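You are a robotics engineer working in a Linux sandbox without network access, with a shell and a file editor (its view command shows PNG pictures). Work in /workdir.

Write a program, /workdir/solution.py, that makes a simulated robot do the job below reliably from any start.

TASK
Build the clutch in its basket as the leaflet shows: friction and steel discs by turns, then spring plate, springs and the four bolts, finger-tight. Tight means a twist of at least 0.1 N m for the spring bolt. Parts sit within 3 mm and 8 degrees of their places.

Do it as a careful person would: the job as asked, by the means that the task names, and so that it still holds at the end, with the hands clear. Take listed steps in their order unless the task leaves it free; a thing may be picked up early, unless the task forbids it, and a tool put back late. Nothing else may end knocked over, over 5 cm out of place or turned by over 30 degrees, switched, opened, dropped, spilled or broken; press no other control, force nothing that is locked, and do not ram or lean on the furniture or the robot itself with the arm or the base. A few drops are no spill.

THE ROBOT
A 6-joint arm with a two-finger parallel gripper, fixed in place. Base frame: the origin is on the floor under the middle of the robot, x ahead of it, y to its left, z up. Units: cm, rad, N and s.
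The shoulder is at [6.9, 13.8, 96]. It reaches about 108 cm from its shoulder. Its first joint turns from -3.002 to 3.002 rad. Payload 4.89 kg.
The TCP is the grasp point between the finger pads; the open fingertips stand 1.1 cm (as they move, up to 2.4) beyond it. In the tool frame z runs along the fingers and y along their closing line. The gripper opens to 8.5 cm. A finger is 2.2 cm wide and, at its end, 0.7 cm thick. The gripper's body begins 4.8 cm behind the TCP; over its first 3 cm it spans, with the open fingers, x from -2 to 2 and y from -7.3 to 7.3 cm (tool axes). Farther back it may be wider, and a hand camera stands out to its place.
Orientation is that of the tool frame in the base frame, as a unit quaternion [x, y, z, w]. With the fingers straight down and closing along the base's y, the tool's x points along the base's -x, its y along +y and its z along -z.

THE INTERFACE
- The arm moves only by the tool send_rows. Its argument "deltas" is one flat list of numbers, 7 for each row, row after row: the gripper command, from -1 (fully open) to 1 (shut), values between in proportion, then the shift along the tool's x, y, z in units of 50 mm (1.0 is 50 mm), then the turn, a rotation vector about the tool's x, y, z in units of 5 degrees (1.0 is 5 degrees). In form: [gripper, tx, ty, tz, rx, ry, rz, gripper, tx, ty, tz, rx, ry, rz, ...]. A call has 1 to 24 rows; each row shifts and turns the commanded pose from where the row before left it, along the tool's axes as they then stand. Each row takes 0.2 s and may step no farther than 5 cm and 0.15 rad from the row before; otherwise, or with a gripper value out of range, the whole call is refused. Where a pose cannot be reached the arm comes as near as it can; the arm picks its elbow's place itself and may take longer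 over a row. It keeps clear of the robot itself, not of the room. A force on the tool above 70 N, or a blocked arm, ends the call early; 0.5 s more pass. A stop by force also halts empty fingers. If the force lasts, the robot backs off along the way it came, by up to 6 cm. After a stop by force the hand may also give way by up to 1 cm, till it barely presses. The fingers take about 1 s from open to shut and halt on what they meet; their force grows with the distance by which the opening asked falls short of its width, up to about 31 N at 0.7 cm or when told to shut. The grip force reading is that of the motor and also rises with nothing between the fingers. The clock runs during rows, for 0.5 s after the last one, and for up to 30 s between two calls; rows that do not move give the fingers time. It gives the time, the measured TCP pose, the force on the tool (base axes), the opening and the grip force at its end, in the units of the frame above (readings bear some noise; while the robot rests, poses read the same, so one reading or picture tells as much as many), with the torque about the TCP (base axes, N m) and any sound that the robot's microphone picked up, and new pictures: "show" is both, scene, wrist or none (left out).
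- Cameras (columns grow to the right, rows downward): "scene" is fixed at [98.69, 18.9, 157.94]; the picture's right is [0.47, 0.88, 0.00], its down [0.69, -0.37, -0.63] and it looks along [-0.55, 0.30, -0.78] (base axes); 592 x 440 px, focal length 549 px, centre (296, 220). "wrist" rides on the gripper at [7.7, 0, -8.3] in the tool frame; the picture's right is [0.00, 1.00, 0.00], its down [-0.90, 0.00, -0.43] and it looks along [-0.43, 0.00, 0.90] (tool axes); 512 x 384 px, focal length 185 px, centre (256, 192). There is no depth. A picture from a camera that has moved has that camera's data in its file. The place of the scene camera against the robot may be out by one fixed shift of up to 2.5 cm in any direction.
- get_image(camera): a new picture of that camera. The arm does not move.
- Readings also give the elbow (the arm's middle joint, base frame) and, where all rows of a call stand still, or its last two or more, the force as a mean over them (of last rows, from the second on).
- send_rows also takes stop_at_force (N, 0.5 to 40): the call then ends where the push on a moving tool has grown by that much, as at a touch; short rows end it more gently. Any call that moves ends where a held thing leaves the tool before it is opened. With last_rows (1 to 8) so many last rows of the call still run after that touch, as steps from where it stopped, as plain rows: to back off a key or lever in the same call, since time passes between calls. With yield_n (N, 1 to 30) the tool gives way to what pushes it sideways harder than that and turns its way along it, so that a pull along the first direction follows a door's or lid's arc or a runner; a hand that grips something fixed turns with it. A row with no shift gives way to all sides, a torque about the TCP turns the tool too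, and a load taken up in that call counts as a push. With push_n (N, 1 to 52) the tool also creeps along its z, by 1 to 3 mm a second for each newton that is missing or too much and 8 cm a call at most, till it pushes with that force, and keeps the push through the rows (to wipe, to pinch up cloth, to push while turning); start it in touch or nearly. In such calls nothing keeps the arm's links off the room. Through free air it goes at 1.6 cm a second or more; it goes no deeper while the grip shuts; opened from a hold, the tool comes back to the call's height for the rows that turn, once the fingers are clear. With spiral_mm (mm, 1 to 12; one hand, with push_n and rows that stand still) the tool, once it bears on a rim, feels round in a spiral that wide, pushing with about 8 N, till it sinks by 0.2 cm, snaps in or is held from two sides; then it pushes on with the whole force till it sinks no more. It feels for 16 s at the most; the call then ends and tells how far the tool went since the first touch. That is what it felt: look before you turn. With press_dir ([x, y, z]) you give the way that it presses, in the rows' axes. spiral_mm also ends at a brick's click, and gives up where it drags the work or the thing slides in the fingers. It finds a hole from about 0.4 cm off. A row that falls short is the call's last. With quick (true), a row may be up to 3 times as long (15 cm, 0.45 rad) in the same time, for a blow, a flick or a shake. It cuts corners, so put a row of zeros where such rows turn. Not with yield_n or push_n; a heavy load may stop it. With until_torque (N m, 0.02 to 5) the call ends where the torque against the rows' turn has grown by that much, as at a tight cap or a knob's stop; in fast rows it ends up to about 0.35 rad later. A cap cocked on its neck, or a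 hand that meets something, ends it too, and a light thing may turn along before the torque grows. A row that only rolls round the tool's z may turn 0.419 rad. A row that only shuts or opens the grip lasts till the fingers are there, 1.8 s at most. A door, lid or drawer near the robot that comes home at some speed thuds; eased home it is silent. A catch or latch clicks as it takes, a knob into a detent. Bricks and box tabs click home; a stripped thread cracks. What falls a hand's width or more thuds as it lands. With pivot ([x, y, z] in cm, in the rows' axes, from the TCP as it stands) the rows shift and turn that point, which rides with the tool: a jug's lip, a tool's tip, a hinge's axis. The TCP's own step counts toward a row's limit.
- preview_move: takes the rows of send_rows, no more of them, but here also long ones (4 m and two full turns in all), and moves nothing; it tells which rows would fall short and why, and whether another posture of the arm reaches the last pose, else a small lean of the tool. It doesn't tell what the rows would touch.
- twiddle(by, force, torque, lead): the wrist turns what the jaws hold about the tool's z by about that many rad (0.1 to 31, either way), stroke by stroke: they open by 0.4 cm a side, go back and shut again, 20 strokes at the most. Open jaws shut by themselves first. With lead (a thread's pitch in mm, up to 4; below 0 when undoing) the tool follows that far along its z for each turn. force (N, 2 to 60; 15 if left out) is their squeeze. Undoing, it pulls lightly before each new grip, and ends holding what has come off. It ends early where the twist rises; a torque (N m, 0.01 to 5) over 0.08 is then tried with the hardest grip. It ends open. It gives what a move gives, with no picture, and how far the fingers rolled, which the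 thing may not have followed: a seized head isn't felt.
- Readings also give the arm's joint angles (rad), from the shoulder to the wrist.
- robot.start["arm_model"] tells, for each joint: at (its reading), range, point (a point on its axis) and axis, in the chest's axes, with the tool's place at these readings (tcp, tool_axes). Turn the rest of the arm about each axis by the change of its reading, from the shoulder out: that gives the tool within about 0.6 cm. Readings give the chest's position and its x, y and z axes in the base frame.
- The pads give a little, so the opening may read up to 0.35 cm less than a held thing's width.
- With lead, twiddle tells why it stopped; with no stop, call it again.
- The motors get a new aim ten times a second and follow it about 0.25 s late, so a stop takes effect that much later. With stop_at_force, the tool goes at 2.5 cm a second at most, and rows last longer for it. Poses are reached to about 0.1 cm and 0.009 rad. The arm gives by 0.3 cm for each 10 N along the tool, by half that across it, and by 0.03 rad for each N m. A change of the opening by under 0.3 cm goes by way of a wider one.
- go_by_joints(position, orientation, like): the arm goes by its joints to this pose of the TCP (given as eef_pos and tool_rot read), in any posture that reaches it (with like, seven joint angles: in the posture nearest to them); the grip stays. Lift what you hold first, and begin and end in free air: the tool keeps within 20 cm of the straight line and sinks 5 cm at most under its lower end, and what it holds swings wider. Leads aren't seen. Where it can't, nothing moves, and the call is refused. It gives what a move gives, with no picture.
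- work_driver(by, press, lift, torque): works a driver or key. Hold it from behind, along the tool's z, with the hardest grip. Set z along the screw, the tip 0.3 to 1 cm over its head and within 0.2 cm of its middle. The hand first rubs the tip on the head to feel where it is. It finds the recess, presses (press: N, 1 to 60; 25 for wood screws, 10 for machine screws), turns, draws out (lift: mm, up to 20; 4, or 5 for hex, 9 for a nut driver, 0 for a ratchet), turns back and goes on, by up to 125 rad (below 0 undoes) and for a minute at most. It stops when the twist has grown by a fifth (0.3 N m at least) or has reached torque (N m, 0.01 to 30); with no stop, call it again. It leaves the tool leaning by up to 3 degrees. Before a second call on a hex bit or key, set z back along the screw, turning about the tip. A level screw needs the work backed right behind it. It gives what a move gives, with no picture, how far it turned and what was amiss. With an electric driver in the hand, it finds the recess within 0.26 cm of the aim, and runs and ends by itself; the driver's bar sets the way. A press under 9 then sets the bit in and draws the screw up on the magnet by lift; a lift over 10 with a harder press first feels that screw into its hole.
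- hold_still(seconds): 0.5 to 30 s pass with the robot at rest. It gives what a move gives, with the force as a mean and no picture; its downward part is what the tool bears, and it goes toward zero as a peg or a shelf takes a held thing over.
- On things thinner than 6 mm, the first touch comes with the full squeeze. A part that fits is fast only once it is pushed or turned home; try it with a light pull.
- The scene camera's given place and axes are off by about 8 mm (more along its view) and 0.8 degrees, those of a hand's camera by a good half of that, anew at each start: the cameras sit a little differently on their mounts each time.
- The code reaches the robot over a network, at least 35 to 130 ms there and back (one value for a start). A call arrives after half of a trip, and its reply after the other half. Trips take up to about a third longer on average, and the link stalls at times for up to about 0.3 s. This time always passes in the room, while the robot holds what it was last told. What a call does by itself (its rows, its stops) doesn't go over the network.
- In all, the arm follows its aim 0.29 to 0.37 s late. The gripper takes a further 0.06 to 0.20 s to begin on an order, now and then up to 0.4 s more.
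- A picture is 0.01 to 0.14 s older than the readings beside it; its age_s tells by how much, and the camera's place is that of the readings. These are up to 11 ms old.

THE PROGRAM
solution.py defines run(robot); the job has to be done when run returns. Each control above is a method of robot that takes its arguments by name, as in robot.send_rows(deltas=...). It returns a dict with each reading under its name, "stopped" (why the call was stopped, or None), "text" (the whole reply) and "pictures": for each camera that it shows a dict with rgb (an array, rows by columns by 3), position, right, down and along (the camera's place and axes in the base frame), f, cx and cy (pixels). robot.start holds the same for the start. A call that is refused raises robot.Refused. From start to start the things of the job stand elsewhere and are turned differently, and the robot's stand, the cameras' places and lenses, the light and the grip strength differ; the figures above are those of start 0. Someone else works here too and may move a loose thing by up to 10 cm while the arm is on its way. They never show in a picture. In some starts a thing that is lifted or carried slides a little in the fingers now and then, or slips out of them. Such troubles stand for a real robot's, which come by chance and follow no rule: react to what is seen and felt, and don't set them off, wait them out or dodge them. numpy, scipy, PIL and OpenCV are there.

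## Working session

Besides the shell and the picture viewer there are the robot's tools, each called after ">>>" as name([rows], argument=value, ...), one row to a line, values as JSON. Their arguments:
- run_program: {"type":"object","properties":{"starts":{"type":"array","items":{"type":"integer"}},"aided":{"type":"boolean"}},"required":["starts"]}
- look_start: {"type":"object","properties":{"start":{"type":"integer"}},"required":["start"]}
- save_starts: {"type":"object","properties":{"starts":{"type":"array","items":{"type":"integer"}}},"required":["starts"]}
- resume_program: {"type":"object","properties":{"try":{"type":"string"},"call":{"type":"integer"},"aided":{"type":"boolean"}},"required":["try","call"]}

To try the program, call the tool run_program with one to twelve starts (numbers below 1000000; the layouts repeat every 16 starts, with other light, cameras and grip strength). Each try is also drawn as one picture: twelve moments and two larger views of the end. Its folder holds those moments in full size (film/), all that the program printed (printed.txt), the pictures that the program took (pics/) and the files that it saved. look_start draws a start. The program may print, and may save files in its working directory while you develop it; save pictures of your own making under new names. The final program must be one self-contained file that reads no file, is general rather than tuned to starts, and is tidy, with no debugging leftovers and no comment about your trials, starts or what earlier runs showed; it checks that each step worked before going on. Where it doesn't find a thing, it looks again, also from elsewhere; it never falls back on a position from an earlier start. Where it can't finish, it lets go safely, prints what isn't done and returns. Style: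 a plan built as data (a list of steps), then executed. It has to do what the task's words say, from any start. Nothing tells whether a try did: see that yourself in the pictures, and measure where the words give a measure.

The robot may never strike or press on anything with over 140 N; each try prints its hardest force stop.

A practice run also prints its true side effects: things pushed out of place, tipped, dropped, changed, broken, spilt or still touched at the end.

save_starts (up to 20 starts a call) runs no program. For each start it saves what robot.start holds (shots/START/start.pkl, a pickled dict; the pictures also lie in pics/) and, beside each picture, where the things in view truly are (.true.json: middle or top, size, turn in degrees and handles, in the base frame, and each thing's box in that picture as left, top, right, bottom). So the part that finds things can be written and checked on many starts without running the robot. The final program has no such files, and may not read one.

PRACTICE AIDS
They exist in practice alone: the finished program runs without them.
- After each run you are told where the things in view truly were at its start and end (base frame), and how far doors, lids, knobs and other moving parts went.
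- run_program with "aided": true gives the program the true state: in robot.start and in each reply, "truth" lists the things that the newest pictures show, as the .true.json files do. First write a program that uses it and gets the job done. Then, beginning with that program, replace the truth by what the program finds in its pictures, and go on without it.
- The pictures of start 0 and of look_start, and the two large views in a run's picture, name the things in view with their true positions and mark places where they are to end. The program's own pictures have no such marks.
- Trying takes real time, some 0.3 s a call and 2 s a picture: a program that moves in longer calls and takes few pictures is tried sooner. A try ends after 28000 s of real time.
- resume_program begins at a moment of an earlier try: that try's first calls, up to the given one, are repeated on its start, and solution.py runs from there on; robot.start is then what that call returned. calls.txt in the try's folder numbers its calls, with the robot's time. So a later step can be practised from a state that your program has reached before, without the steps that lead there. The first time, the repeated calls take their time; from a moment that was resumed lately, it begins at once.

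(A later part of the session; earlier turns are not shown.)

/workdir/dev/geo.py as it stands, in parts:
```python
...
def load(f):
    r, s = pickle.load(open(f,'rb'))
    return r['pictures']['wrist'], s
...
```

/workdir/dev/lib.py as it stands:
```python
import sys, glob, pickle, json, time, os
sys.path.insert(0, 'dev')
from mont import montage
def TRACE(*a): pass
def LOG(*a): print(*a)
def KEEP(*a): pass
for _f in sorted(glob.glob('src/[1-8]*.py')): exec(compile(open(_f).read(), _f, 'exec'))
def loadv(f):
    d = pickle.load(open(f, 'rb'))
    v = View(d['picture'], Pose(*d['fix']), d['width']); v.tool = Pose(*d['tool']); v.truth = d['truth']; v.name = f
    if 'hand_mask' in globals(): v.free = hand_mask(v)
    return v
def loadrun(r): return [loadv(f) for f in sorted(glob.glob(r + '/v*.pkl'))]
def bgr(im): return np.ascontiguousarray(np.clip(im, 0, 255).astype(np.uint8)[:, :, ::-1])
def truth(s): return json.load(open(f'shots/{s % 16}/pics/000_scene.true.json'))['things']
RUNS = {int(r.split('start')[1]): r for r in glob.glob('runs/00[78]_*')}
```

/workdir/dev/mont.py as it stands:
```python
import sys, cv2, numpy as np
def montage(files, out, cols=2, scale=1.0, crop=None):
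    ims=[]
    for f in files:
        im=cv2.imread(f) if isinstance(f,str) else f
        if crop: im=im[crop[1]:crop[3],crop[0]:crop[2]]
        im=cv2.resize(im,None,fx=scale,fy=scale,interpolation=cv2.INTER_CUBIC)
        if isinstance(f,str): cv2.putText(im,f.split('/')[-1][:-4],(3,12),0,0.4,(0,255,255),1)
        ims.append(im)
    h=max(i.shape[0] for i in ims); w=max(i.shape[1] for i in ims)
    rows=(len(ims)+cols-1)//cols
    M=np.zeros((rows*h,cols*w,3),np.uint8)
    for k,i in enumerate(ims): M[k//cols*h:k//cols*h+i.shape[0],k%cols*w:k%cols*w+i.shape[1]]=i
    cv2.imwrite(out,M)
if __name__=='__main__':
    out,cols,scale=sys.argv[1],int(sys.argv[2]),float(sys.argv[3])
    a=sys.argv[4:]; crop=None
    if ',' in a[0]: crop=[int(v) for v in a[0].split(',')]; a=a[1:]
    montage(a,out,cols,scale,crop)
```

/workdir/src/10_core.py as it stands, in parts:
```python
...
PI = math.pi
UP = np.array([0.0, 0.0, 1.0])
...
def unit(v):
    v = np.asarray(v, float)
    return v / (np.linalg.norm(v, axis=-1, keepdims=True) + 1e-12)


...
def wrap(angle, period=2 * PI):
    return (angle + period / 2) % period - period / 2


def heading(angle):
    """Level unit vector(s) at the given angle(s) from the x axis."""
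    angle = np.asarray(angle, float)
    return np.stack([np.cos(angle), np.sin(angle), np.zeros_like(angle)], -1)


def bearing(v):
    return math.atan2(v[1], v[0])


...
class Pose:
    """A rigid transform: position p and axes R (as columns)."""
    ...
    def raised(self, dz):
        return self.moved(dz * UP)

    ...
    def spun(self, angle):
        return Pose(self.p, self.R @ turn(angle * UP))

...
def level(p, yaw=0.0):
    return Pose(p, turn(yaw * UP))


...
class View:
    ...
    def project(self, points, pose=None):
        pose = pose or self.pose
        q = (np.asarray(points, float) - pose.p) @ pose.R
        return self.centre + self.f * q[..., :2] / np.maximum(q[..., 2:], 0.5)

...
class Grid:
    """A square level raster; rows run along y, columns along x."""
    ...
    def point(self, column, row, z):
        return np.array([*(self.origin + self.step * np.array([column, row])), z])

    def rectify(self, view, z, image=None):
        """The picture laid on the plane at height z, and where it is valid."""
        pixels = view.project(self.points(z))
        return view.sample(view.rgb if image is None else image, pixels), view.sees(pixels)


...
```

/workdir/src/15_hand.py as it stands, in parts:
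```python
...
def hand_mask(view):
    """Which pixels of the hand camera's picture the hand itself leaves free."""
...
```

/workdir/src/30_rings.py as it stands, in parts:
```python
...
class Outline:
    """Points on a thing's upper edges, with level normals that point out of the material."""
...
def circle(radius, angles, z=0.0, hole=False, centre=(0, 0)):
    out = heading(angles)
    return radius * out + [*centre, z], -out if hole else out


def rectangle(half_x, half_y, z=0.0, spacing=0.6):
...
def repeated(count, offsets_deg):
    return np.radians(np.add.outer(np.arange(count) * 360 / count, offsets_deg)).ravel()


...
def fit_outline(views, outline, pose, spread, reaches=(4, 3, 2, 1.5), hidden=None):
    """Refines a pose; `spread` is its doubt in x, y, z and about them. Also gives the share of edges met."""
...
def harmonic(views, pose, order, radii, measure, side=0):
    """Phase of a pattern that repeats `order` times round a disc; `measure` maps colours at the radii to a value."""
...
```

```bash
cd /workdir && cat > dev/t_list.py <<'E'
exec(open('dev/lib.py').read())
for s in range(16):
    T=truth(s)
    print('--',s)
    for t in T:
        if 'disc' in t['name'] and t['tilt']==0: continue
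        print('   ',t['name'][-6:],t['centre'],'yaw',t['yaw'],'tilt',t['tilt'],t['foot_top_z'], '' if not ('spring'==t['name'][-6:] and t['tilt']==0 and t['foot_top_z'][0]==75.9) else 'peg')
E
python3 dev/t_list.py | grep -v peg | grep -v "bolt.*tilt 0 \[74.7" ; python3 dev/mont.py m0.png 4 0.9 runs/007_start12/pics/*wrist.png
```

```text
-- 0
     plate [72.2, 65.7, 76.4] yaw -76.0 tilt 9 [74.5, 78.4] 
    spring [28.8, 47.8, 76.9] yaw 132.0 tilt 0 [75.7, 78.2] 
    spring [43.6, 52.1, 75.2] yaw -164.0 tilt 0 [74.0, 76.5] 
    spring [47.1, 52.1, 75.2] yaw 164.0 tilt 0 [74.0, 76.5] 
    g bolt [33.0, 38.6, 75.1] yaw 26.0 tilt 0 [74.0, 76.3] 
-- 1
     plate [83.8, 6.6, 76.6] yaw 97.0 tilt 1 [75.4, 77.7] 
    spring [58.3, 32.2, 75.2] yaw -13.0 tilt 0 [74.0, 76.5] 
    spring [63.1, 25.1, 75.2] yaw -11.0 tilt 0 [74.0, 76.5] 
    spring [65.8, 22.9, 75.2] yaw 50.0 tilt 0 [74.0, 76.5] 
    spring [70.9, 23.4, 77.2] yaw -115.0 tilt 0 [76.0, 78.5] 
    g bolt [47.5, 18.8, 75.1] yaw 122.0 tilt 0 [74.0, 76.3] 
    g bolt [54.3, 12.2, 75.1] yaw 4.0 tilt 180 [74.0, 76.3] 
    g bolt [58.5, 10.0, 75.1] yaw 175.0 tilt 0 [74.0, 76.3] 
-- 2
     plate [97.5, 17.5, 76.5] yaw -44.0 tilt 10 [74.3, 78.7] 
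    spring [66.6, 31.5, 75.2] yaw 122.0 tilt 0 [74.0, 76.5] 
    spring [72.8, 27.2, 77.2] yaw 87.0 tilt 0 [76.0, 78.5] 
    spring [71.4, 22.8, 75.2] yaw -119.0 tilt 0 [74.0, 76.5] 
    spring [76.4, 15.2, 75.2] yaw 138.0 tilt 0 [74.0, 76.5] 
    g bolt [57.3, 15.3, 75.1] yaw -90.0 tilt 180 [74.0, 76.3] 
    g bolt [63.6, 11.4, 75.1] yaw 67.0 tilt 0 [74.0, 76.3] 
    g bolt [67.5, 7.3, 75.1] yaw -37.0 tilt 0 [74.0, 76.3] 
-- 3
     plate [96.1, 3.4, 76.3] yaw 170.0 tilt 12 [73.9, 78.7] 
    spring [63.9, 31.6, 75.2] yaw 167.0 tilt 0 [74.0, 76.5] 
    spring [75.7, 14.5, 76.8] yaw 37.0 tilt 11 [75.4, 78.2] 
    g bolt [70.5, 3.2, 75.1] yaw -64.0 tilt 0 [74.0, 76.3] 
-- 4
     plate [76.2, 78.2, 76.4] yaw -156.0 tilt 15 [73.5, 79.2] 
    spring [35.5, 63.4, 74.8] yaw 1.0 tilt 90 [73.8, 75.9] 
    spring [38.1, 64.2, 74.8] yaw -180.0 tilt 90 [73.7, 76.0] 
    spring [48.7, 66.3, 77.2] yaw -87.0 tilt 0 [76.0, 78.5] 
    spring [54.3, 65.4, 75.8] yaw -49.0 tilt 0 [74.6, 77.1] 
    g bolt [35.9, 48.2, 75.1] yaw -142.0 tilt 0 [74.0, 76.3] 
-- 5
     plate [64.3, 63.1, 76.6] yaw 17.0 tilt 0 [75.6, 77.7] 
    spring [26.9, 58.5, 76.6] yaw -130.0 tilt 0 [75.4, 77.9] 
    g bolt [37.3, 48.6, 75.1] yaw -146.0 tilt 0 [74.0, 76.3] 
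    g bolt [41.5, 52.7, 75.8] yaw -44.0 tilt 6 [74.5, 77.1] 
    g bolt [43.6, 47.4, 75.1] yaw -23.0 tilt 0 [74.0, 76.3] 
    g bolt [51.7, 49.3, 75.0] yaw 140.0 tilt 110 [73.3, 76.6] 
-- 6
     plate [68.7, 82.8, 76.3] yaw 74.0 tilt 8 [74.4, 78.2] 
    spring [32.3, 66.4, 75.2] yaw 110.0 tilt 0 [74.0, 76.5] 
    spring [43.2, 67.9, 75.2] yaw -57.0 tilt 0 [74.0, 76.5] 
    g bolt [29.6, 54.0, 75.1] yaw 119.0 tilt 0 [74.0, 76.3] 
    g bolt [36.2, 52.2, 75.1] yaw 166.0 tilt 0 [74.0, 76.3] 
    g bolt [47.9, 53.1, 75.1] yaw 2.0 tilt 0 [74.0, 76.3] 
-- 7
     plate [65.3, 73.6, 76.6] yaw -14.0 tilt 2 [75.3, 77.8] 
    spring [22.0, 59.4, 76.9] yaw 6.0 tilt 0 [75.7, 78.2] 
    spring [38.3, 68.0, 75.2] yaw -94.0 tilt 0 [74.0, 76.5] 
    spring [41.9, 69.0, 74.8] yaw 178.0 tilt 90 [73.8, 75.9] 
    spring [48.1, 71.4, 74.8] yaw -93.0 tilt 90 [73.7, 76.0] 
    g bolt [31.1, 52.3, 75.1] yaw 126.0 tilt 0 [74.0, 76.3] 
    g bolt [35.5, 53.6, 75.1] yaw -46.0 tilt 0 [74.0, 76.3] 
-- 8
     plate [75.0, 65.3, 76.4] yaw -91.0 tilt 0 [75.4, 77.5] 
    spring [24.6, 53.3, 75.8] yaw 24.0 tilt 0 [74.6, 77.1] 
    spring [33.3, 56.8, 77.2] yaw -145.0 tilt 0 [76.0, 78.5] 
    spring [40.3, 53.9, 74.8] yaw 179.0 tilt 90 [73.8, 75.9] 
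    spring [51.6, 56.2, 75.8] yaw -96.0 tilt 0 [74.6, 77.1] 
-- 9
     plate [62.8, 68.3, 76.5] yaw -81.0 tilt 10 [74.6, 78.5] 
    spring [32.1, 56.4, 75.2] yaw -33.0 tilt 0 [74.0, 76.5] 
    spring [40.8, 58.8, 75.2] yaw -8.0 tilt 0 [74.0, 76.5] 
    spring [52.1, 59.1, 75.8] yaw -71.0 tilt 0 [74.6, 77.1] 
    g bolt [33.5, 43.5, 75.1] yaw -46.0 tilt 0 [74.0, 76.3] 
    g bolt [46.4, 43.5, 75.1] yaw 29.0 tilt 0 [74.0, 76.3] 
-- 10
     plate [71.1, 75.7, 76.6] yaw 78.0 tilt 2 [75.3, 77.8] 
    spring [27.4, 54.1, 76.8] yaw 21.0 tilt 13 [75.3, 78.3] 
    spring [39.4, 63.2, 75.2] yaw -151.0 tilt 0 [74.0, 76.5] 
    spring [48.0, 64.3, 75.2] yaw 87.0 tilt 0 [74.0, 76.5] 
    spring [53.9, 60.3, 74.8] yaw 87.0 tilt 90 [73.8, 75.9] 
    g bolt [36.6, 46.6, 75.1] yaw -14.0 tilt 0 [74.0, 76.3] 
    g bolt [44.7, 48.0, 75.1] yaw 164.0 tilt 0 [74.0, 76.3] 
    g bolt [56.3, 50.1, 75.1] yaw -76.0 tilt 0 [74.0, 76.3] 
-- 11
     plate [66.5, 65.0, 76.6] yaw -137.0 tilt 1 [75.3, 77.8] 
    spring [27.0, 63.5, 75.2] yaw -21.0 tilt 0 [74.0, 76.5] 
    spring [33.6, 62.7, 75.2] yaw -16.0 tilt 0 [74.0, 76.5] 
    spring [49.2, 57.1, 76.6] yaw 29.0 tilt 0 [75.4, 77.9] 
    g bolt [41.3, 46.7, 75.1] yaw 139.0 tilt 0 [74.0, 76.3] 
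-- 12
     plate [65.2, 75.8, 76.6] yaw 62.0 tilt 6 [75.0, 78.3] 
    spring [29.6, 53.2, 75.8] yaw -48.0 tilt 0 [74.6, 77.1] 
    spring [40.9, 62.9, 75.2] yaw 85.0 tilt 0 [74.0, 76.5] 
    spring [55.7, 54.8, 75.8] yaw -156.0 tilt 0 [74.6, 77.1] 
    g bolt [43.8, 46.7, 75.1] yaw 0.0 tilt 0 [74.0, 76.3] 
    g bolt [38.6, 48.5, 75.1] yaw -83.0 tilt 0 [74.0, 76.3] 
    g bolt [49.3, 46.9, 75.1] yaw -152.0 tilt 0 [74.0, 76.3] 
    g bolt [58.8, 47.6, 75.1] yaw -87.0 tilt 0 [74.0, 76.3] 
-- 13
     plate [68.4, 79.6, 76.4] yaw -95.0 tilt 0 [75.4, 77.5] 
    spring [28.8, 62.7, 75.2] yaw -114.0 tilt 0 [74.0, 76.5] 
    spring [37.4, 63.7, 75.2] yaw -22.0 tilt 0 [74.0, 76.5] 
    spring [50.5, 64.7, 75.8] yaw 68.0 tilt 0 [74.6, 77.1] 
    g bolt [29.7, 48.5, 75.1] yaw -5.0 tilt 0 [74.0, 76.3] 
    g bolt [49.4, 48.2, 75.1] yaw 172.0 tilt 0 [74.0, 76.3] 
-- 14
     plate [60.0, 67.8, 76.6] yaw -26.0 tilt 1 [75.4, 77.8] 
    spring [23.4, 58.0, 74.8] yaw -107.0 tilt 90 [73.7, 76.0] 
    spring [37.6, 57.0, 75.2] yaw 2.0 tilt 0 [74.0, 76.5] 
    spring [43.6, 51.6, 74.8] yaw 91.0 tilt 90 [73.7, 76.0] 
    g bolt [24.6, 41.4, 75.1] yaw 140.0 tilt 0 [74.0, 76.3] 
    g bolt [32.4, 42.8, 75.1] yaw 90.0 tilt 0 [74.0, 76.3] 
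    g bolt [46.9, 44.2, 75.1] yaw -37.0 tilt 0 [74.0, 76.3] 
-- 15
     plate [79.6, 58.6, 76.4] yaw 148.0 tilt 0 [75.4, 77.5] 
    spring [38.6, 52.5, 74.8] yaw 1.0 tilt 90 [73.8, 75.9] 
    spring [47.5, 52.6, 75.2] yaw -150.0 tilt 0 [74.0, 76.5] 
    spring [52.9, 53.2, 75.2] yaw -153.0 tilt 0 [74.0, 76.5] 
    g bolt [34.9, 37.9, 75.1] yaw -111.0 tilt 0 [74.0, 76.3] 
```

View /workdir/m0.png

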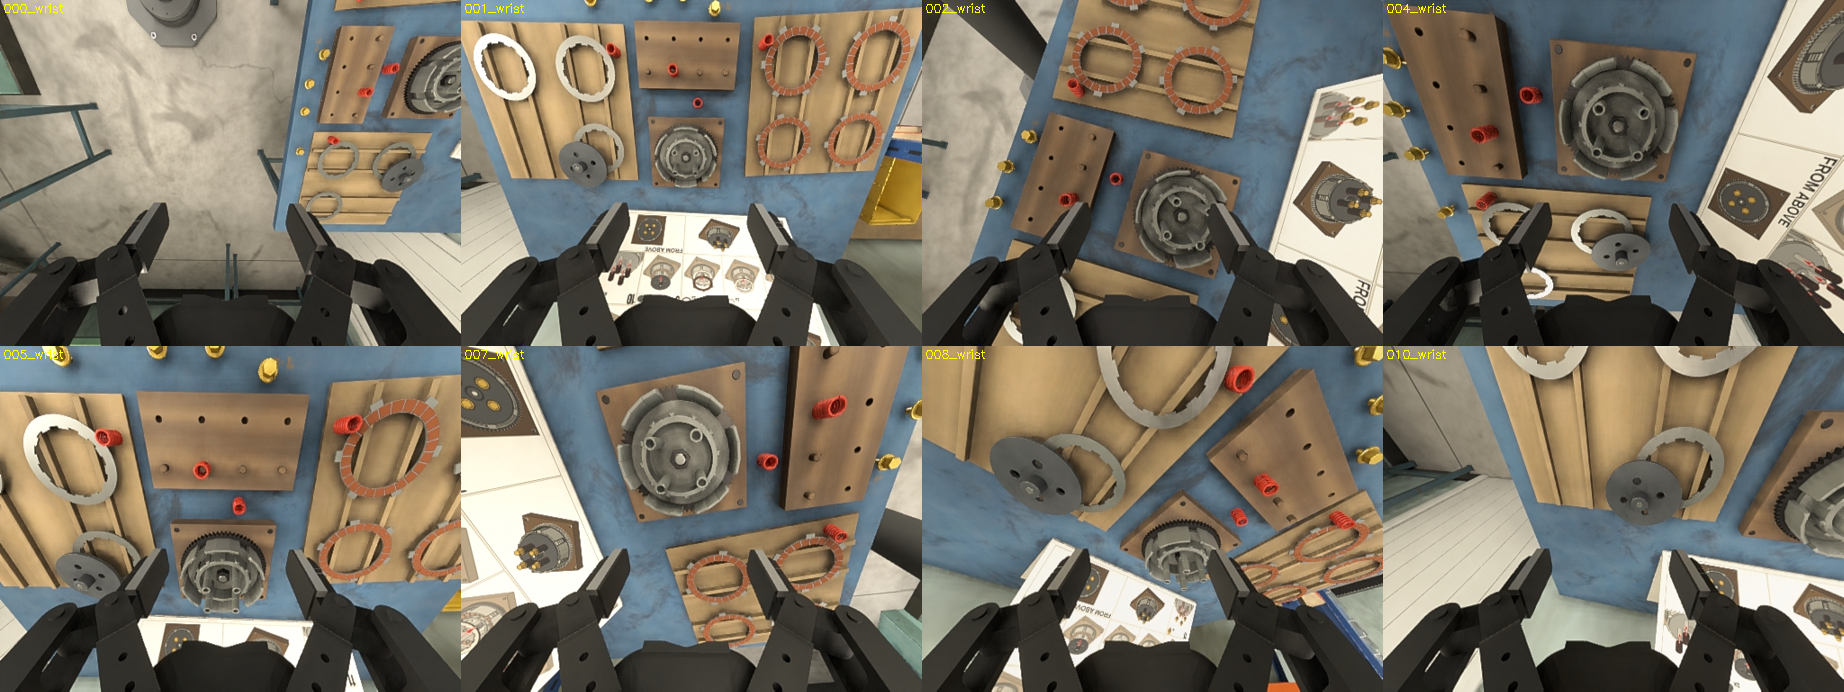

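```bash
cd /workdir && cat >> dev/lib.py <<'E'
def survey(s):
    vs=loadrun(RUNS[s]); p,R,h,discs=pickle.load(open('dev/cals.pkl','rb'))[s]
    for v in vs: v.fix=Pose(p,R); v.free=hand_mask(v)
    return vs,h,[(k,Pose(p,R)) for k,p,R in discs]
def frame(discs):
    F=np.mean([p.p for k,p in discs if k=='friction'],0); S=np.mean([p.p for k,p in discs if k=='steel'],0)
    C=(F+S)/2; u=unit((S-F)*[1,1,0]); n=np.cross(UP,u)
    if n@(C-[6,0,0])<0: n=-n
    return C,u,n
def draw(im,v,pts,col=(0,255,0),sc=1,off=(0,0)):
    for q in v.project(pts).reshape(-1,2):
        x,y=(q-off+0.5)*sc-0.5
        if -5<x<im.shape[1]+5 and -5<y<im.shape[0]+5: cv2.circle(im,(int(round(x*16)),int(round(y*16))),12,col,-1,cv2.LINE_AA,4)
def zoom(v,point,half=60,sc=4,pts=(),cols=((0,255,0),(0,0,255),(255,0,255),(255,255,0))):
    c=np.rint(v.project(point)).astype(int)
    im=cv2.copyMakeBorder(bgr(v.rgb),600,600,600,600,0); c=np.clip(c,-400,900)
    im=cv2.resize(im[c[1]-half+600:c[1]+half+600,c[0]-half+600:c[0]+half+600],None,fx=sc,fy=sc,interpolation=cv2.INTER_CUBIC)
    for p,col in zip(pts,cols): draw(im,v,p,col,sc,c-half)
    return im
E
cat > dev/t_b0.py <<'E'
exec(open('dev/lib.py').read())
ims=[]
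for s in [12,20,26]:
    vs,h,discs=survey(s); C,u,n=frame(discs)
    for k in [0,2,4]:
        ims.append(zoom(vs[k],(C+9*n)*[1,1,0]+[0,0,79],80 if k else 50,3.5 if k else 5.6))
montage(ims,'m0.png',3)
E
python3 dev/t_b0.py
```

```text
(no output)
```

View /workdir/m0.png

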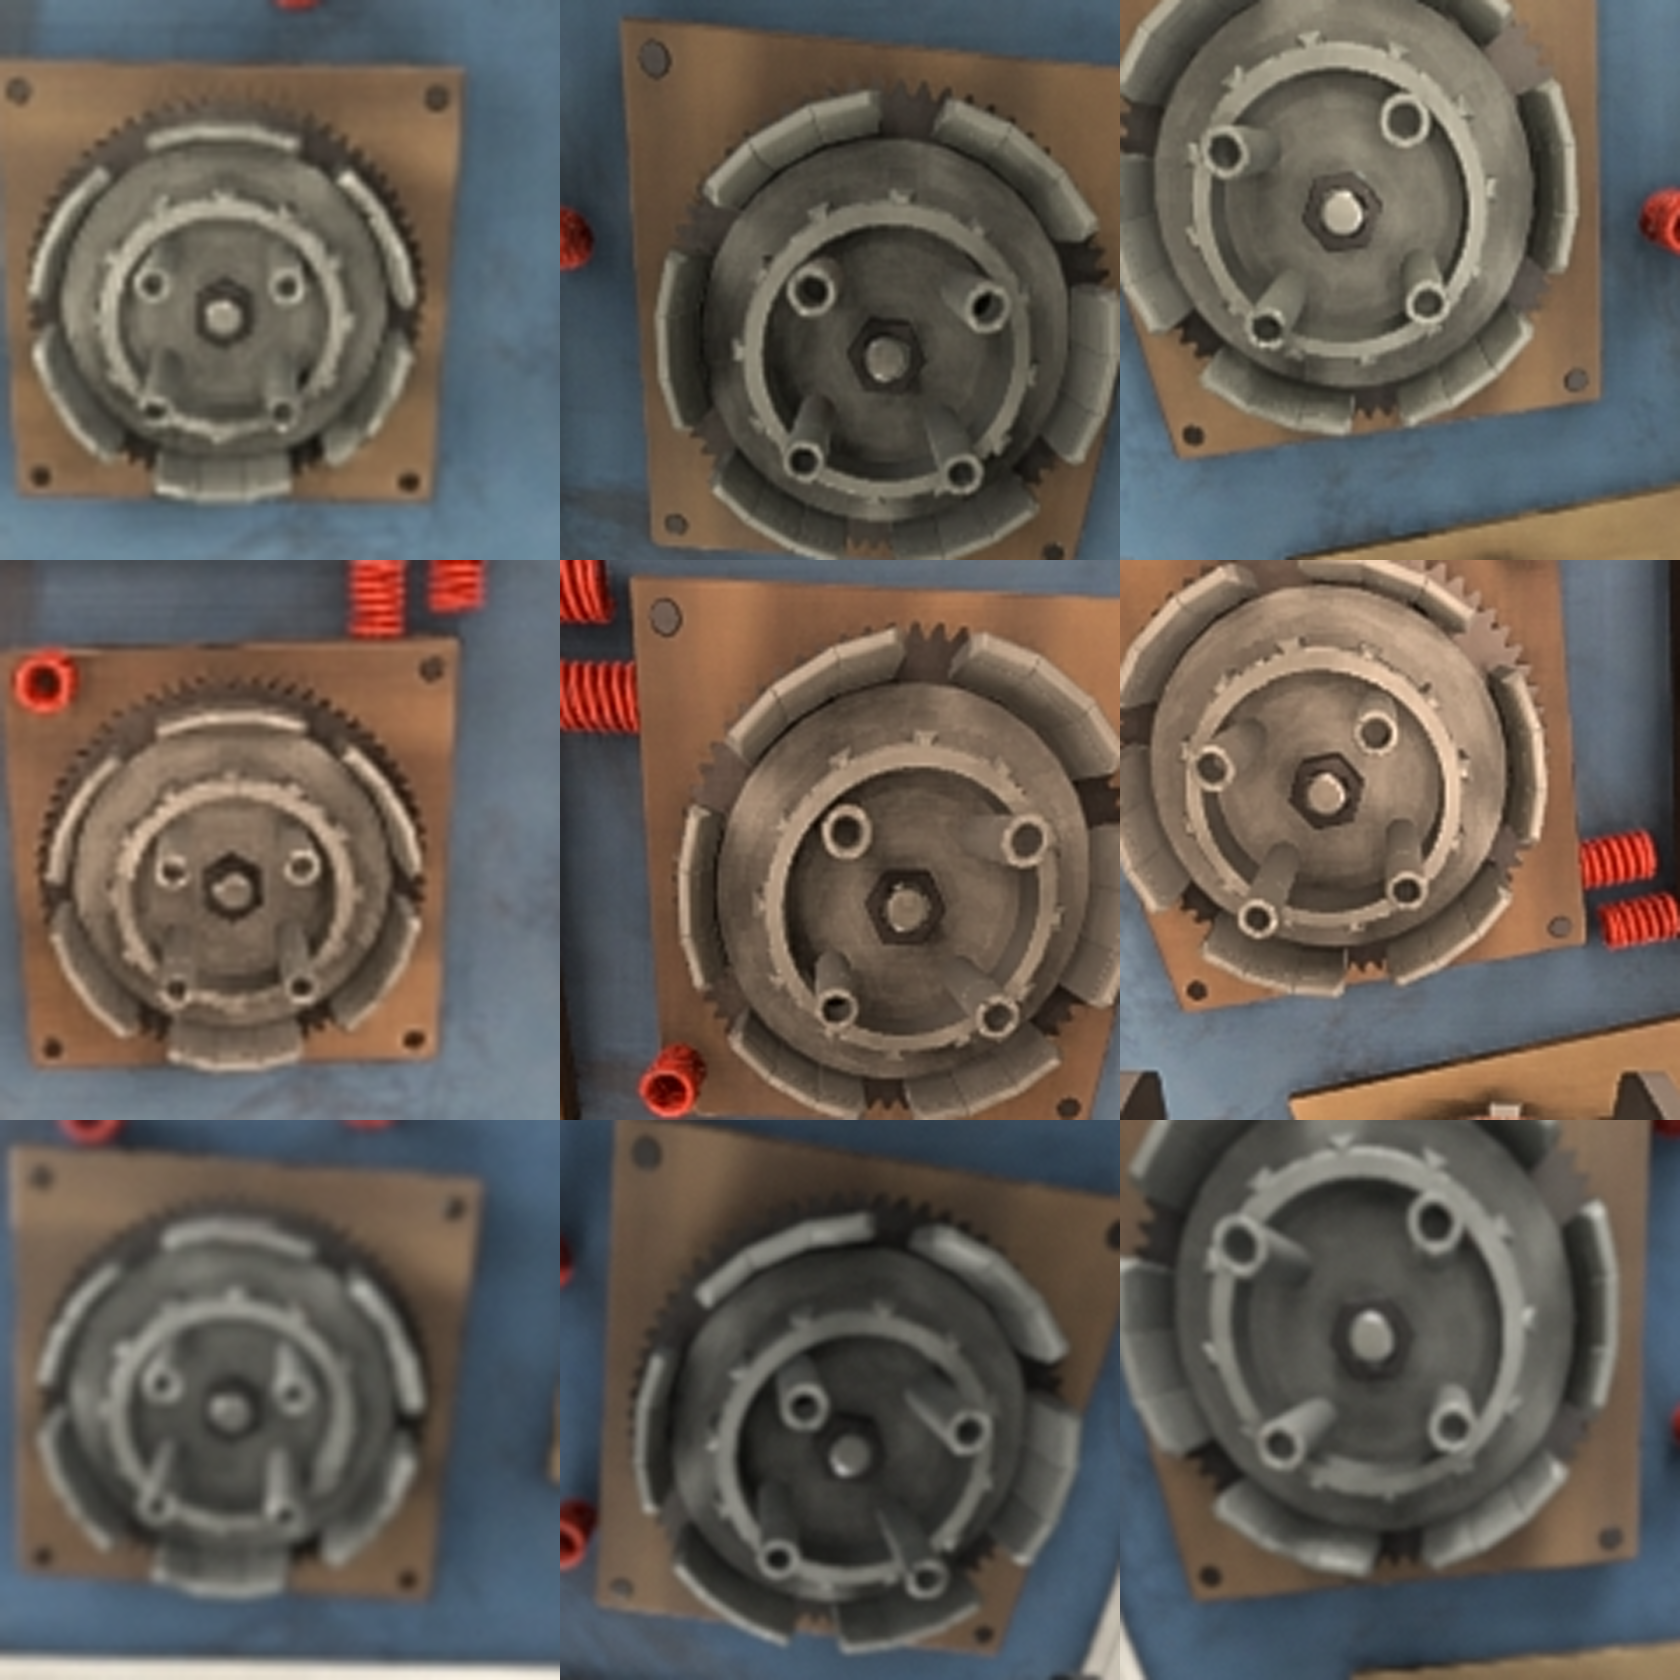

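```bash
cd /workdir && cat > src/35_basket.py <<'E'


# ---------------------------------------------------------------- the basket (origin: on the bench under its axis)

RAIL_TOP, BASE_TOP, FLOOR, HUB_TOP, WALL_TOP, POST_TOP = 1.4, 2.0, 3.3, 5.1, 5.5, 8.1
POSTS = 2.6 * heading(PI / 4 + np.arange(4) * PI / 2)
OUTLINES["posts"] = Outline(*[circle(radius, repeated(12, [0]), POST_TOP, radius < 0.4, post[:2])
                              for post in POSTS for radius in (0.31, 0.5)])
OUTLINES["basket"] = Outline(circle(3.3, repeated(48, [0]), HUB_TOP, hole=True),
                             (OUTLINES["posts"].points, OUTLINES["posts"].normals))


def log_grey(rgb):
    return np.log(np.maximum(rgb.mean(-1), 0) + 6.0)


def post_scores(view, grid, z):
    """How much each cell looks like the top of a post: a bright ring round a dark hole."""
    rgb, seen = grid.rectify(view, z)
    grey = cv2.GaussianBlur(log_grey(rgb), (0, 0), 0.05 / grid.step)
    pad = int(0.5 / grid.step) + 1
    padded = np.pad(grey, pad, "edge")
    corners = np.rint(heading(np.arange(12) * PI / 6)[:, :2] * 0.41 / grid.step).astype(int) + pad
    rises = [np.clip(padded[y:y + grid.n, x:x + grid.n] - grey, -0.2, 0.4) for x, y in corners]
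    return seen * np.sort(rises, 0)[:8].mean(0) / 0.4


def spot_basket(views, near, half, bench):
    """The likeliest pose of the four posts, as (score, pose)."""
    grid = Grid(near, half + 3, 0.1)
    score = sum(cv2.dilate(np.maximum(post_scores(view, grid, bench + POST_TOP), 0), np.ones((3, 3))) for view in views)
    best, size = (-1.0, None), grid.n - 60
    for yaw in np.arange(0, PI / 2, 0.04):
        corners = np.rint(level([0, 0, 0], yaw)(POSTS)[:, :2] / grid.step).astype(int) + 30
        four = np.sqrt([score[y:y + size, x:x + size] for x, y in corners]).mean(0) ** 2 / len(views)
        row, column = np.unravel_index(four.argmax(), four.shape)
        if four[row, column] > best[0]:
            best = float(four[row, column]), level(grid.point(column + 30, row + 30, bench), yaw)
    return best


def fit_basket(views, pose):
    """The basket's pose, with its x axis on a slot, and the share of its edges that were met."""
    pose, share = fit_outline(views, OUTLINES["basket"], pose, (0.3, 0.3, 0.1, 1e-5, 1e-5, 0.1), (2, 1.5, 1.2, 1))
    slot = pose.yaw + harmonic(views, pose.raised(WALL_TOP), 6, [5.55], lambda rgb: -log_grey(rgb))
    return min((pose, pose.spun(PI / 2)), key=lambda p: abs(wrap(p.yaw - slot, PI / 3))), share
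E
cat > dev/t_b1.py <<'E'
exec(open('dev/lib.py').read())
ims=[]; out={}
for s in sorted(RUNS):
    vs,h,discs=survey(s); C,u,n=frame(discs); t0=time.time()
    q,p=spot_basket([vs[k] for k in (0,2,4)],C+9*n,10,h-1.4)
    p2,sh=fit_basket(vs,p)
    a,_=fit_basket(vs[2:3],p2); b,_=fit_basket(vs[4:5],p2)
    slot=harmonic(vs, p2.raised(WALL_TOP), 6, [5.55], lambda rgb: -log_grey(rgb))
    print(s,round(q,2),p.p.round(2),p2.p.round(2),round(math.degrees(p2.yaw),1),'share',round(sh,2),'dz',round(p2.p[2]-h+1.4,2),'rel',((p2.p-C)@np.array([u,n]).T).round(1),round(math.degrees(wrap(p2.yaw-bearing(u),PI)),1),'slot',round(math.degrees(slot),1),(a.p-p2.p).round(2),(b.p-p2.p).round(2),round(time.time()-t0,1))
    ims.append(zoom(vs[2],p2.p+[0,0,6],75,3.5,[p2(OUTLINES['basket'].points),p2(circle(5.55,repeated(6,[-7.5,7.5]),WALL_TOP)[0]),p2(rectangle(7.5,7.5,2.0)[0])]))
    out[s]=(p2.p,p2.R)
montage(ims,'m0.png',4)
pickle.dump(out,open('dev/baskets.pkl','wb'))
E
python3 dev/t_b1.py
```

```text
5 1.0 [42.85 72.81 74.04] [42.95 72.89 74.12] 0.1 share 0.83 dz 0.08 rel [0.3 8.6] 4.0 slot 1.2 [-0.01 -0.02  0.01] [-0.05  0.05 -0.1 ] 0.6
12 1.0 [42.8  72.86 73.97] [42.86 72.9  74.07] -0.1 share 0.89 dz 0.1 rel [ 1.9 10.3] 0.0 slot 0.2 [ 0.   -0.02 -0.07] [ 0.01  0.02 -0.12] 0.4
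14 1.0 [33.08 68.01 74.  ] [33.16 68.03 74.12] -0.0 share 0.8 dz 0.12 rel [1.6 7.6] -0.1 slot 1.3 [ 0.05  0.01 -0.08] [-0.04  0.01 -0.12] 0.5
17 1.0 [71.46 31.69 74.01] [71.55 31.76 74.08] 134.9 share 0.89 dz 0.07 rel [ 0.9 12. ] 3.8 slot 0.4 [ 0.04  0.   -0.08] [ 0.01  0.03 -0.12] 0.4
18 1.0 [78.52 31.72 73.96] [78.6  31.72 74.06] 134.9 share 0.86 dz 0.1 rel [0.7 7.7] 3.8 slot -0.3 [ 0.04 -0.02 -0.09] [-0.05  0.01 -0.15] 0.4
19 1.0 [74.8  35.35 73.98] [74.85 35.47 74.06] 135.0 share 0.89 dz 0.07 rel [ 1.4 10.4] 0.8 slot -0.3 [ 0.   -0.02 -0.08] [ 0.   -0.02 -0.13] 0.5
20 1.0 [42.89 72.97 73.98] [42.95 73.08 74.08] -0.0 share 0.91 dz 0.1 rel [ 1.5 10.9] 1.6 slot -0.2 [ 0.01 -0.   -0.13] [-0.01  0.01 -0.13] 0.5
23 1.0 [37.97 77.73 74.07] [37.95 77.92 74.06] 0.3 share 0.56 dz -0.02 rel [ 1.  10.9] 2.5 slot 4.8 [ 0.16  0.01 -0.24] [ 0.1  -0.04  0.03] 0.8
24 1.0 [37.82 62.77 73.98] [37.81 62.76 73.98] 0.1 share 0.5 dz -0.0 rel [-0.1  8.3] 2.6 slot 0.1 [ 0.02 -0.   -0.05] [ 0.02 -0.03  0.  ] 0.6
26 0.94 [43.18 72.91 73.96] [43.21 72.91 74.08] -0.0 share 0.76 dz 0.12 rel [1.6 9.5] -4.5 slot 1.8 [ 0.01  0.01 -0.03] [-0.   -0.01 -0.08] 0.4
27 1.0 [33.04 72.7  74.02] [33.14 72.82 74.08] -0.1 share 0.9 dz 0.07 rel [ 0.5 11. ] 2.7 slot 0.0 [ 0.02  0.01 -0.05] [ 0.01  0.01 -0.06] 0.6
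31 1.0 [43.02 62.93 73.99] [43.14 63.01 74.11] 0.1 share 0.83 dz 0.12 rel [1. 9.] 4.6 slot 1.9 [ 0.03  0.01 -0.08] [-0.02  0.01 -0.11] 0.5
```

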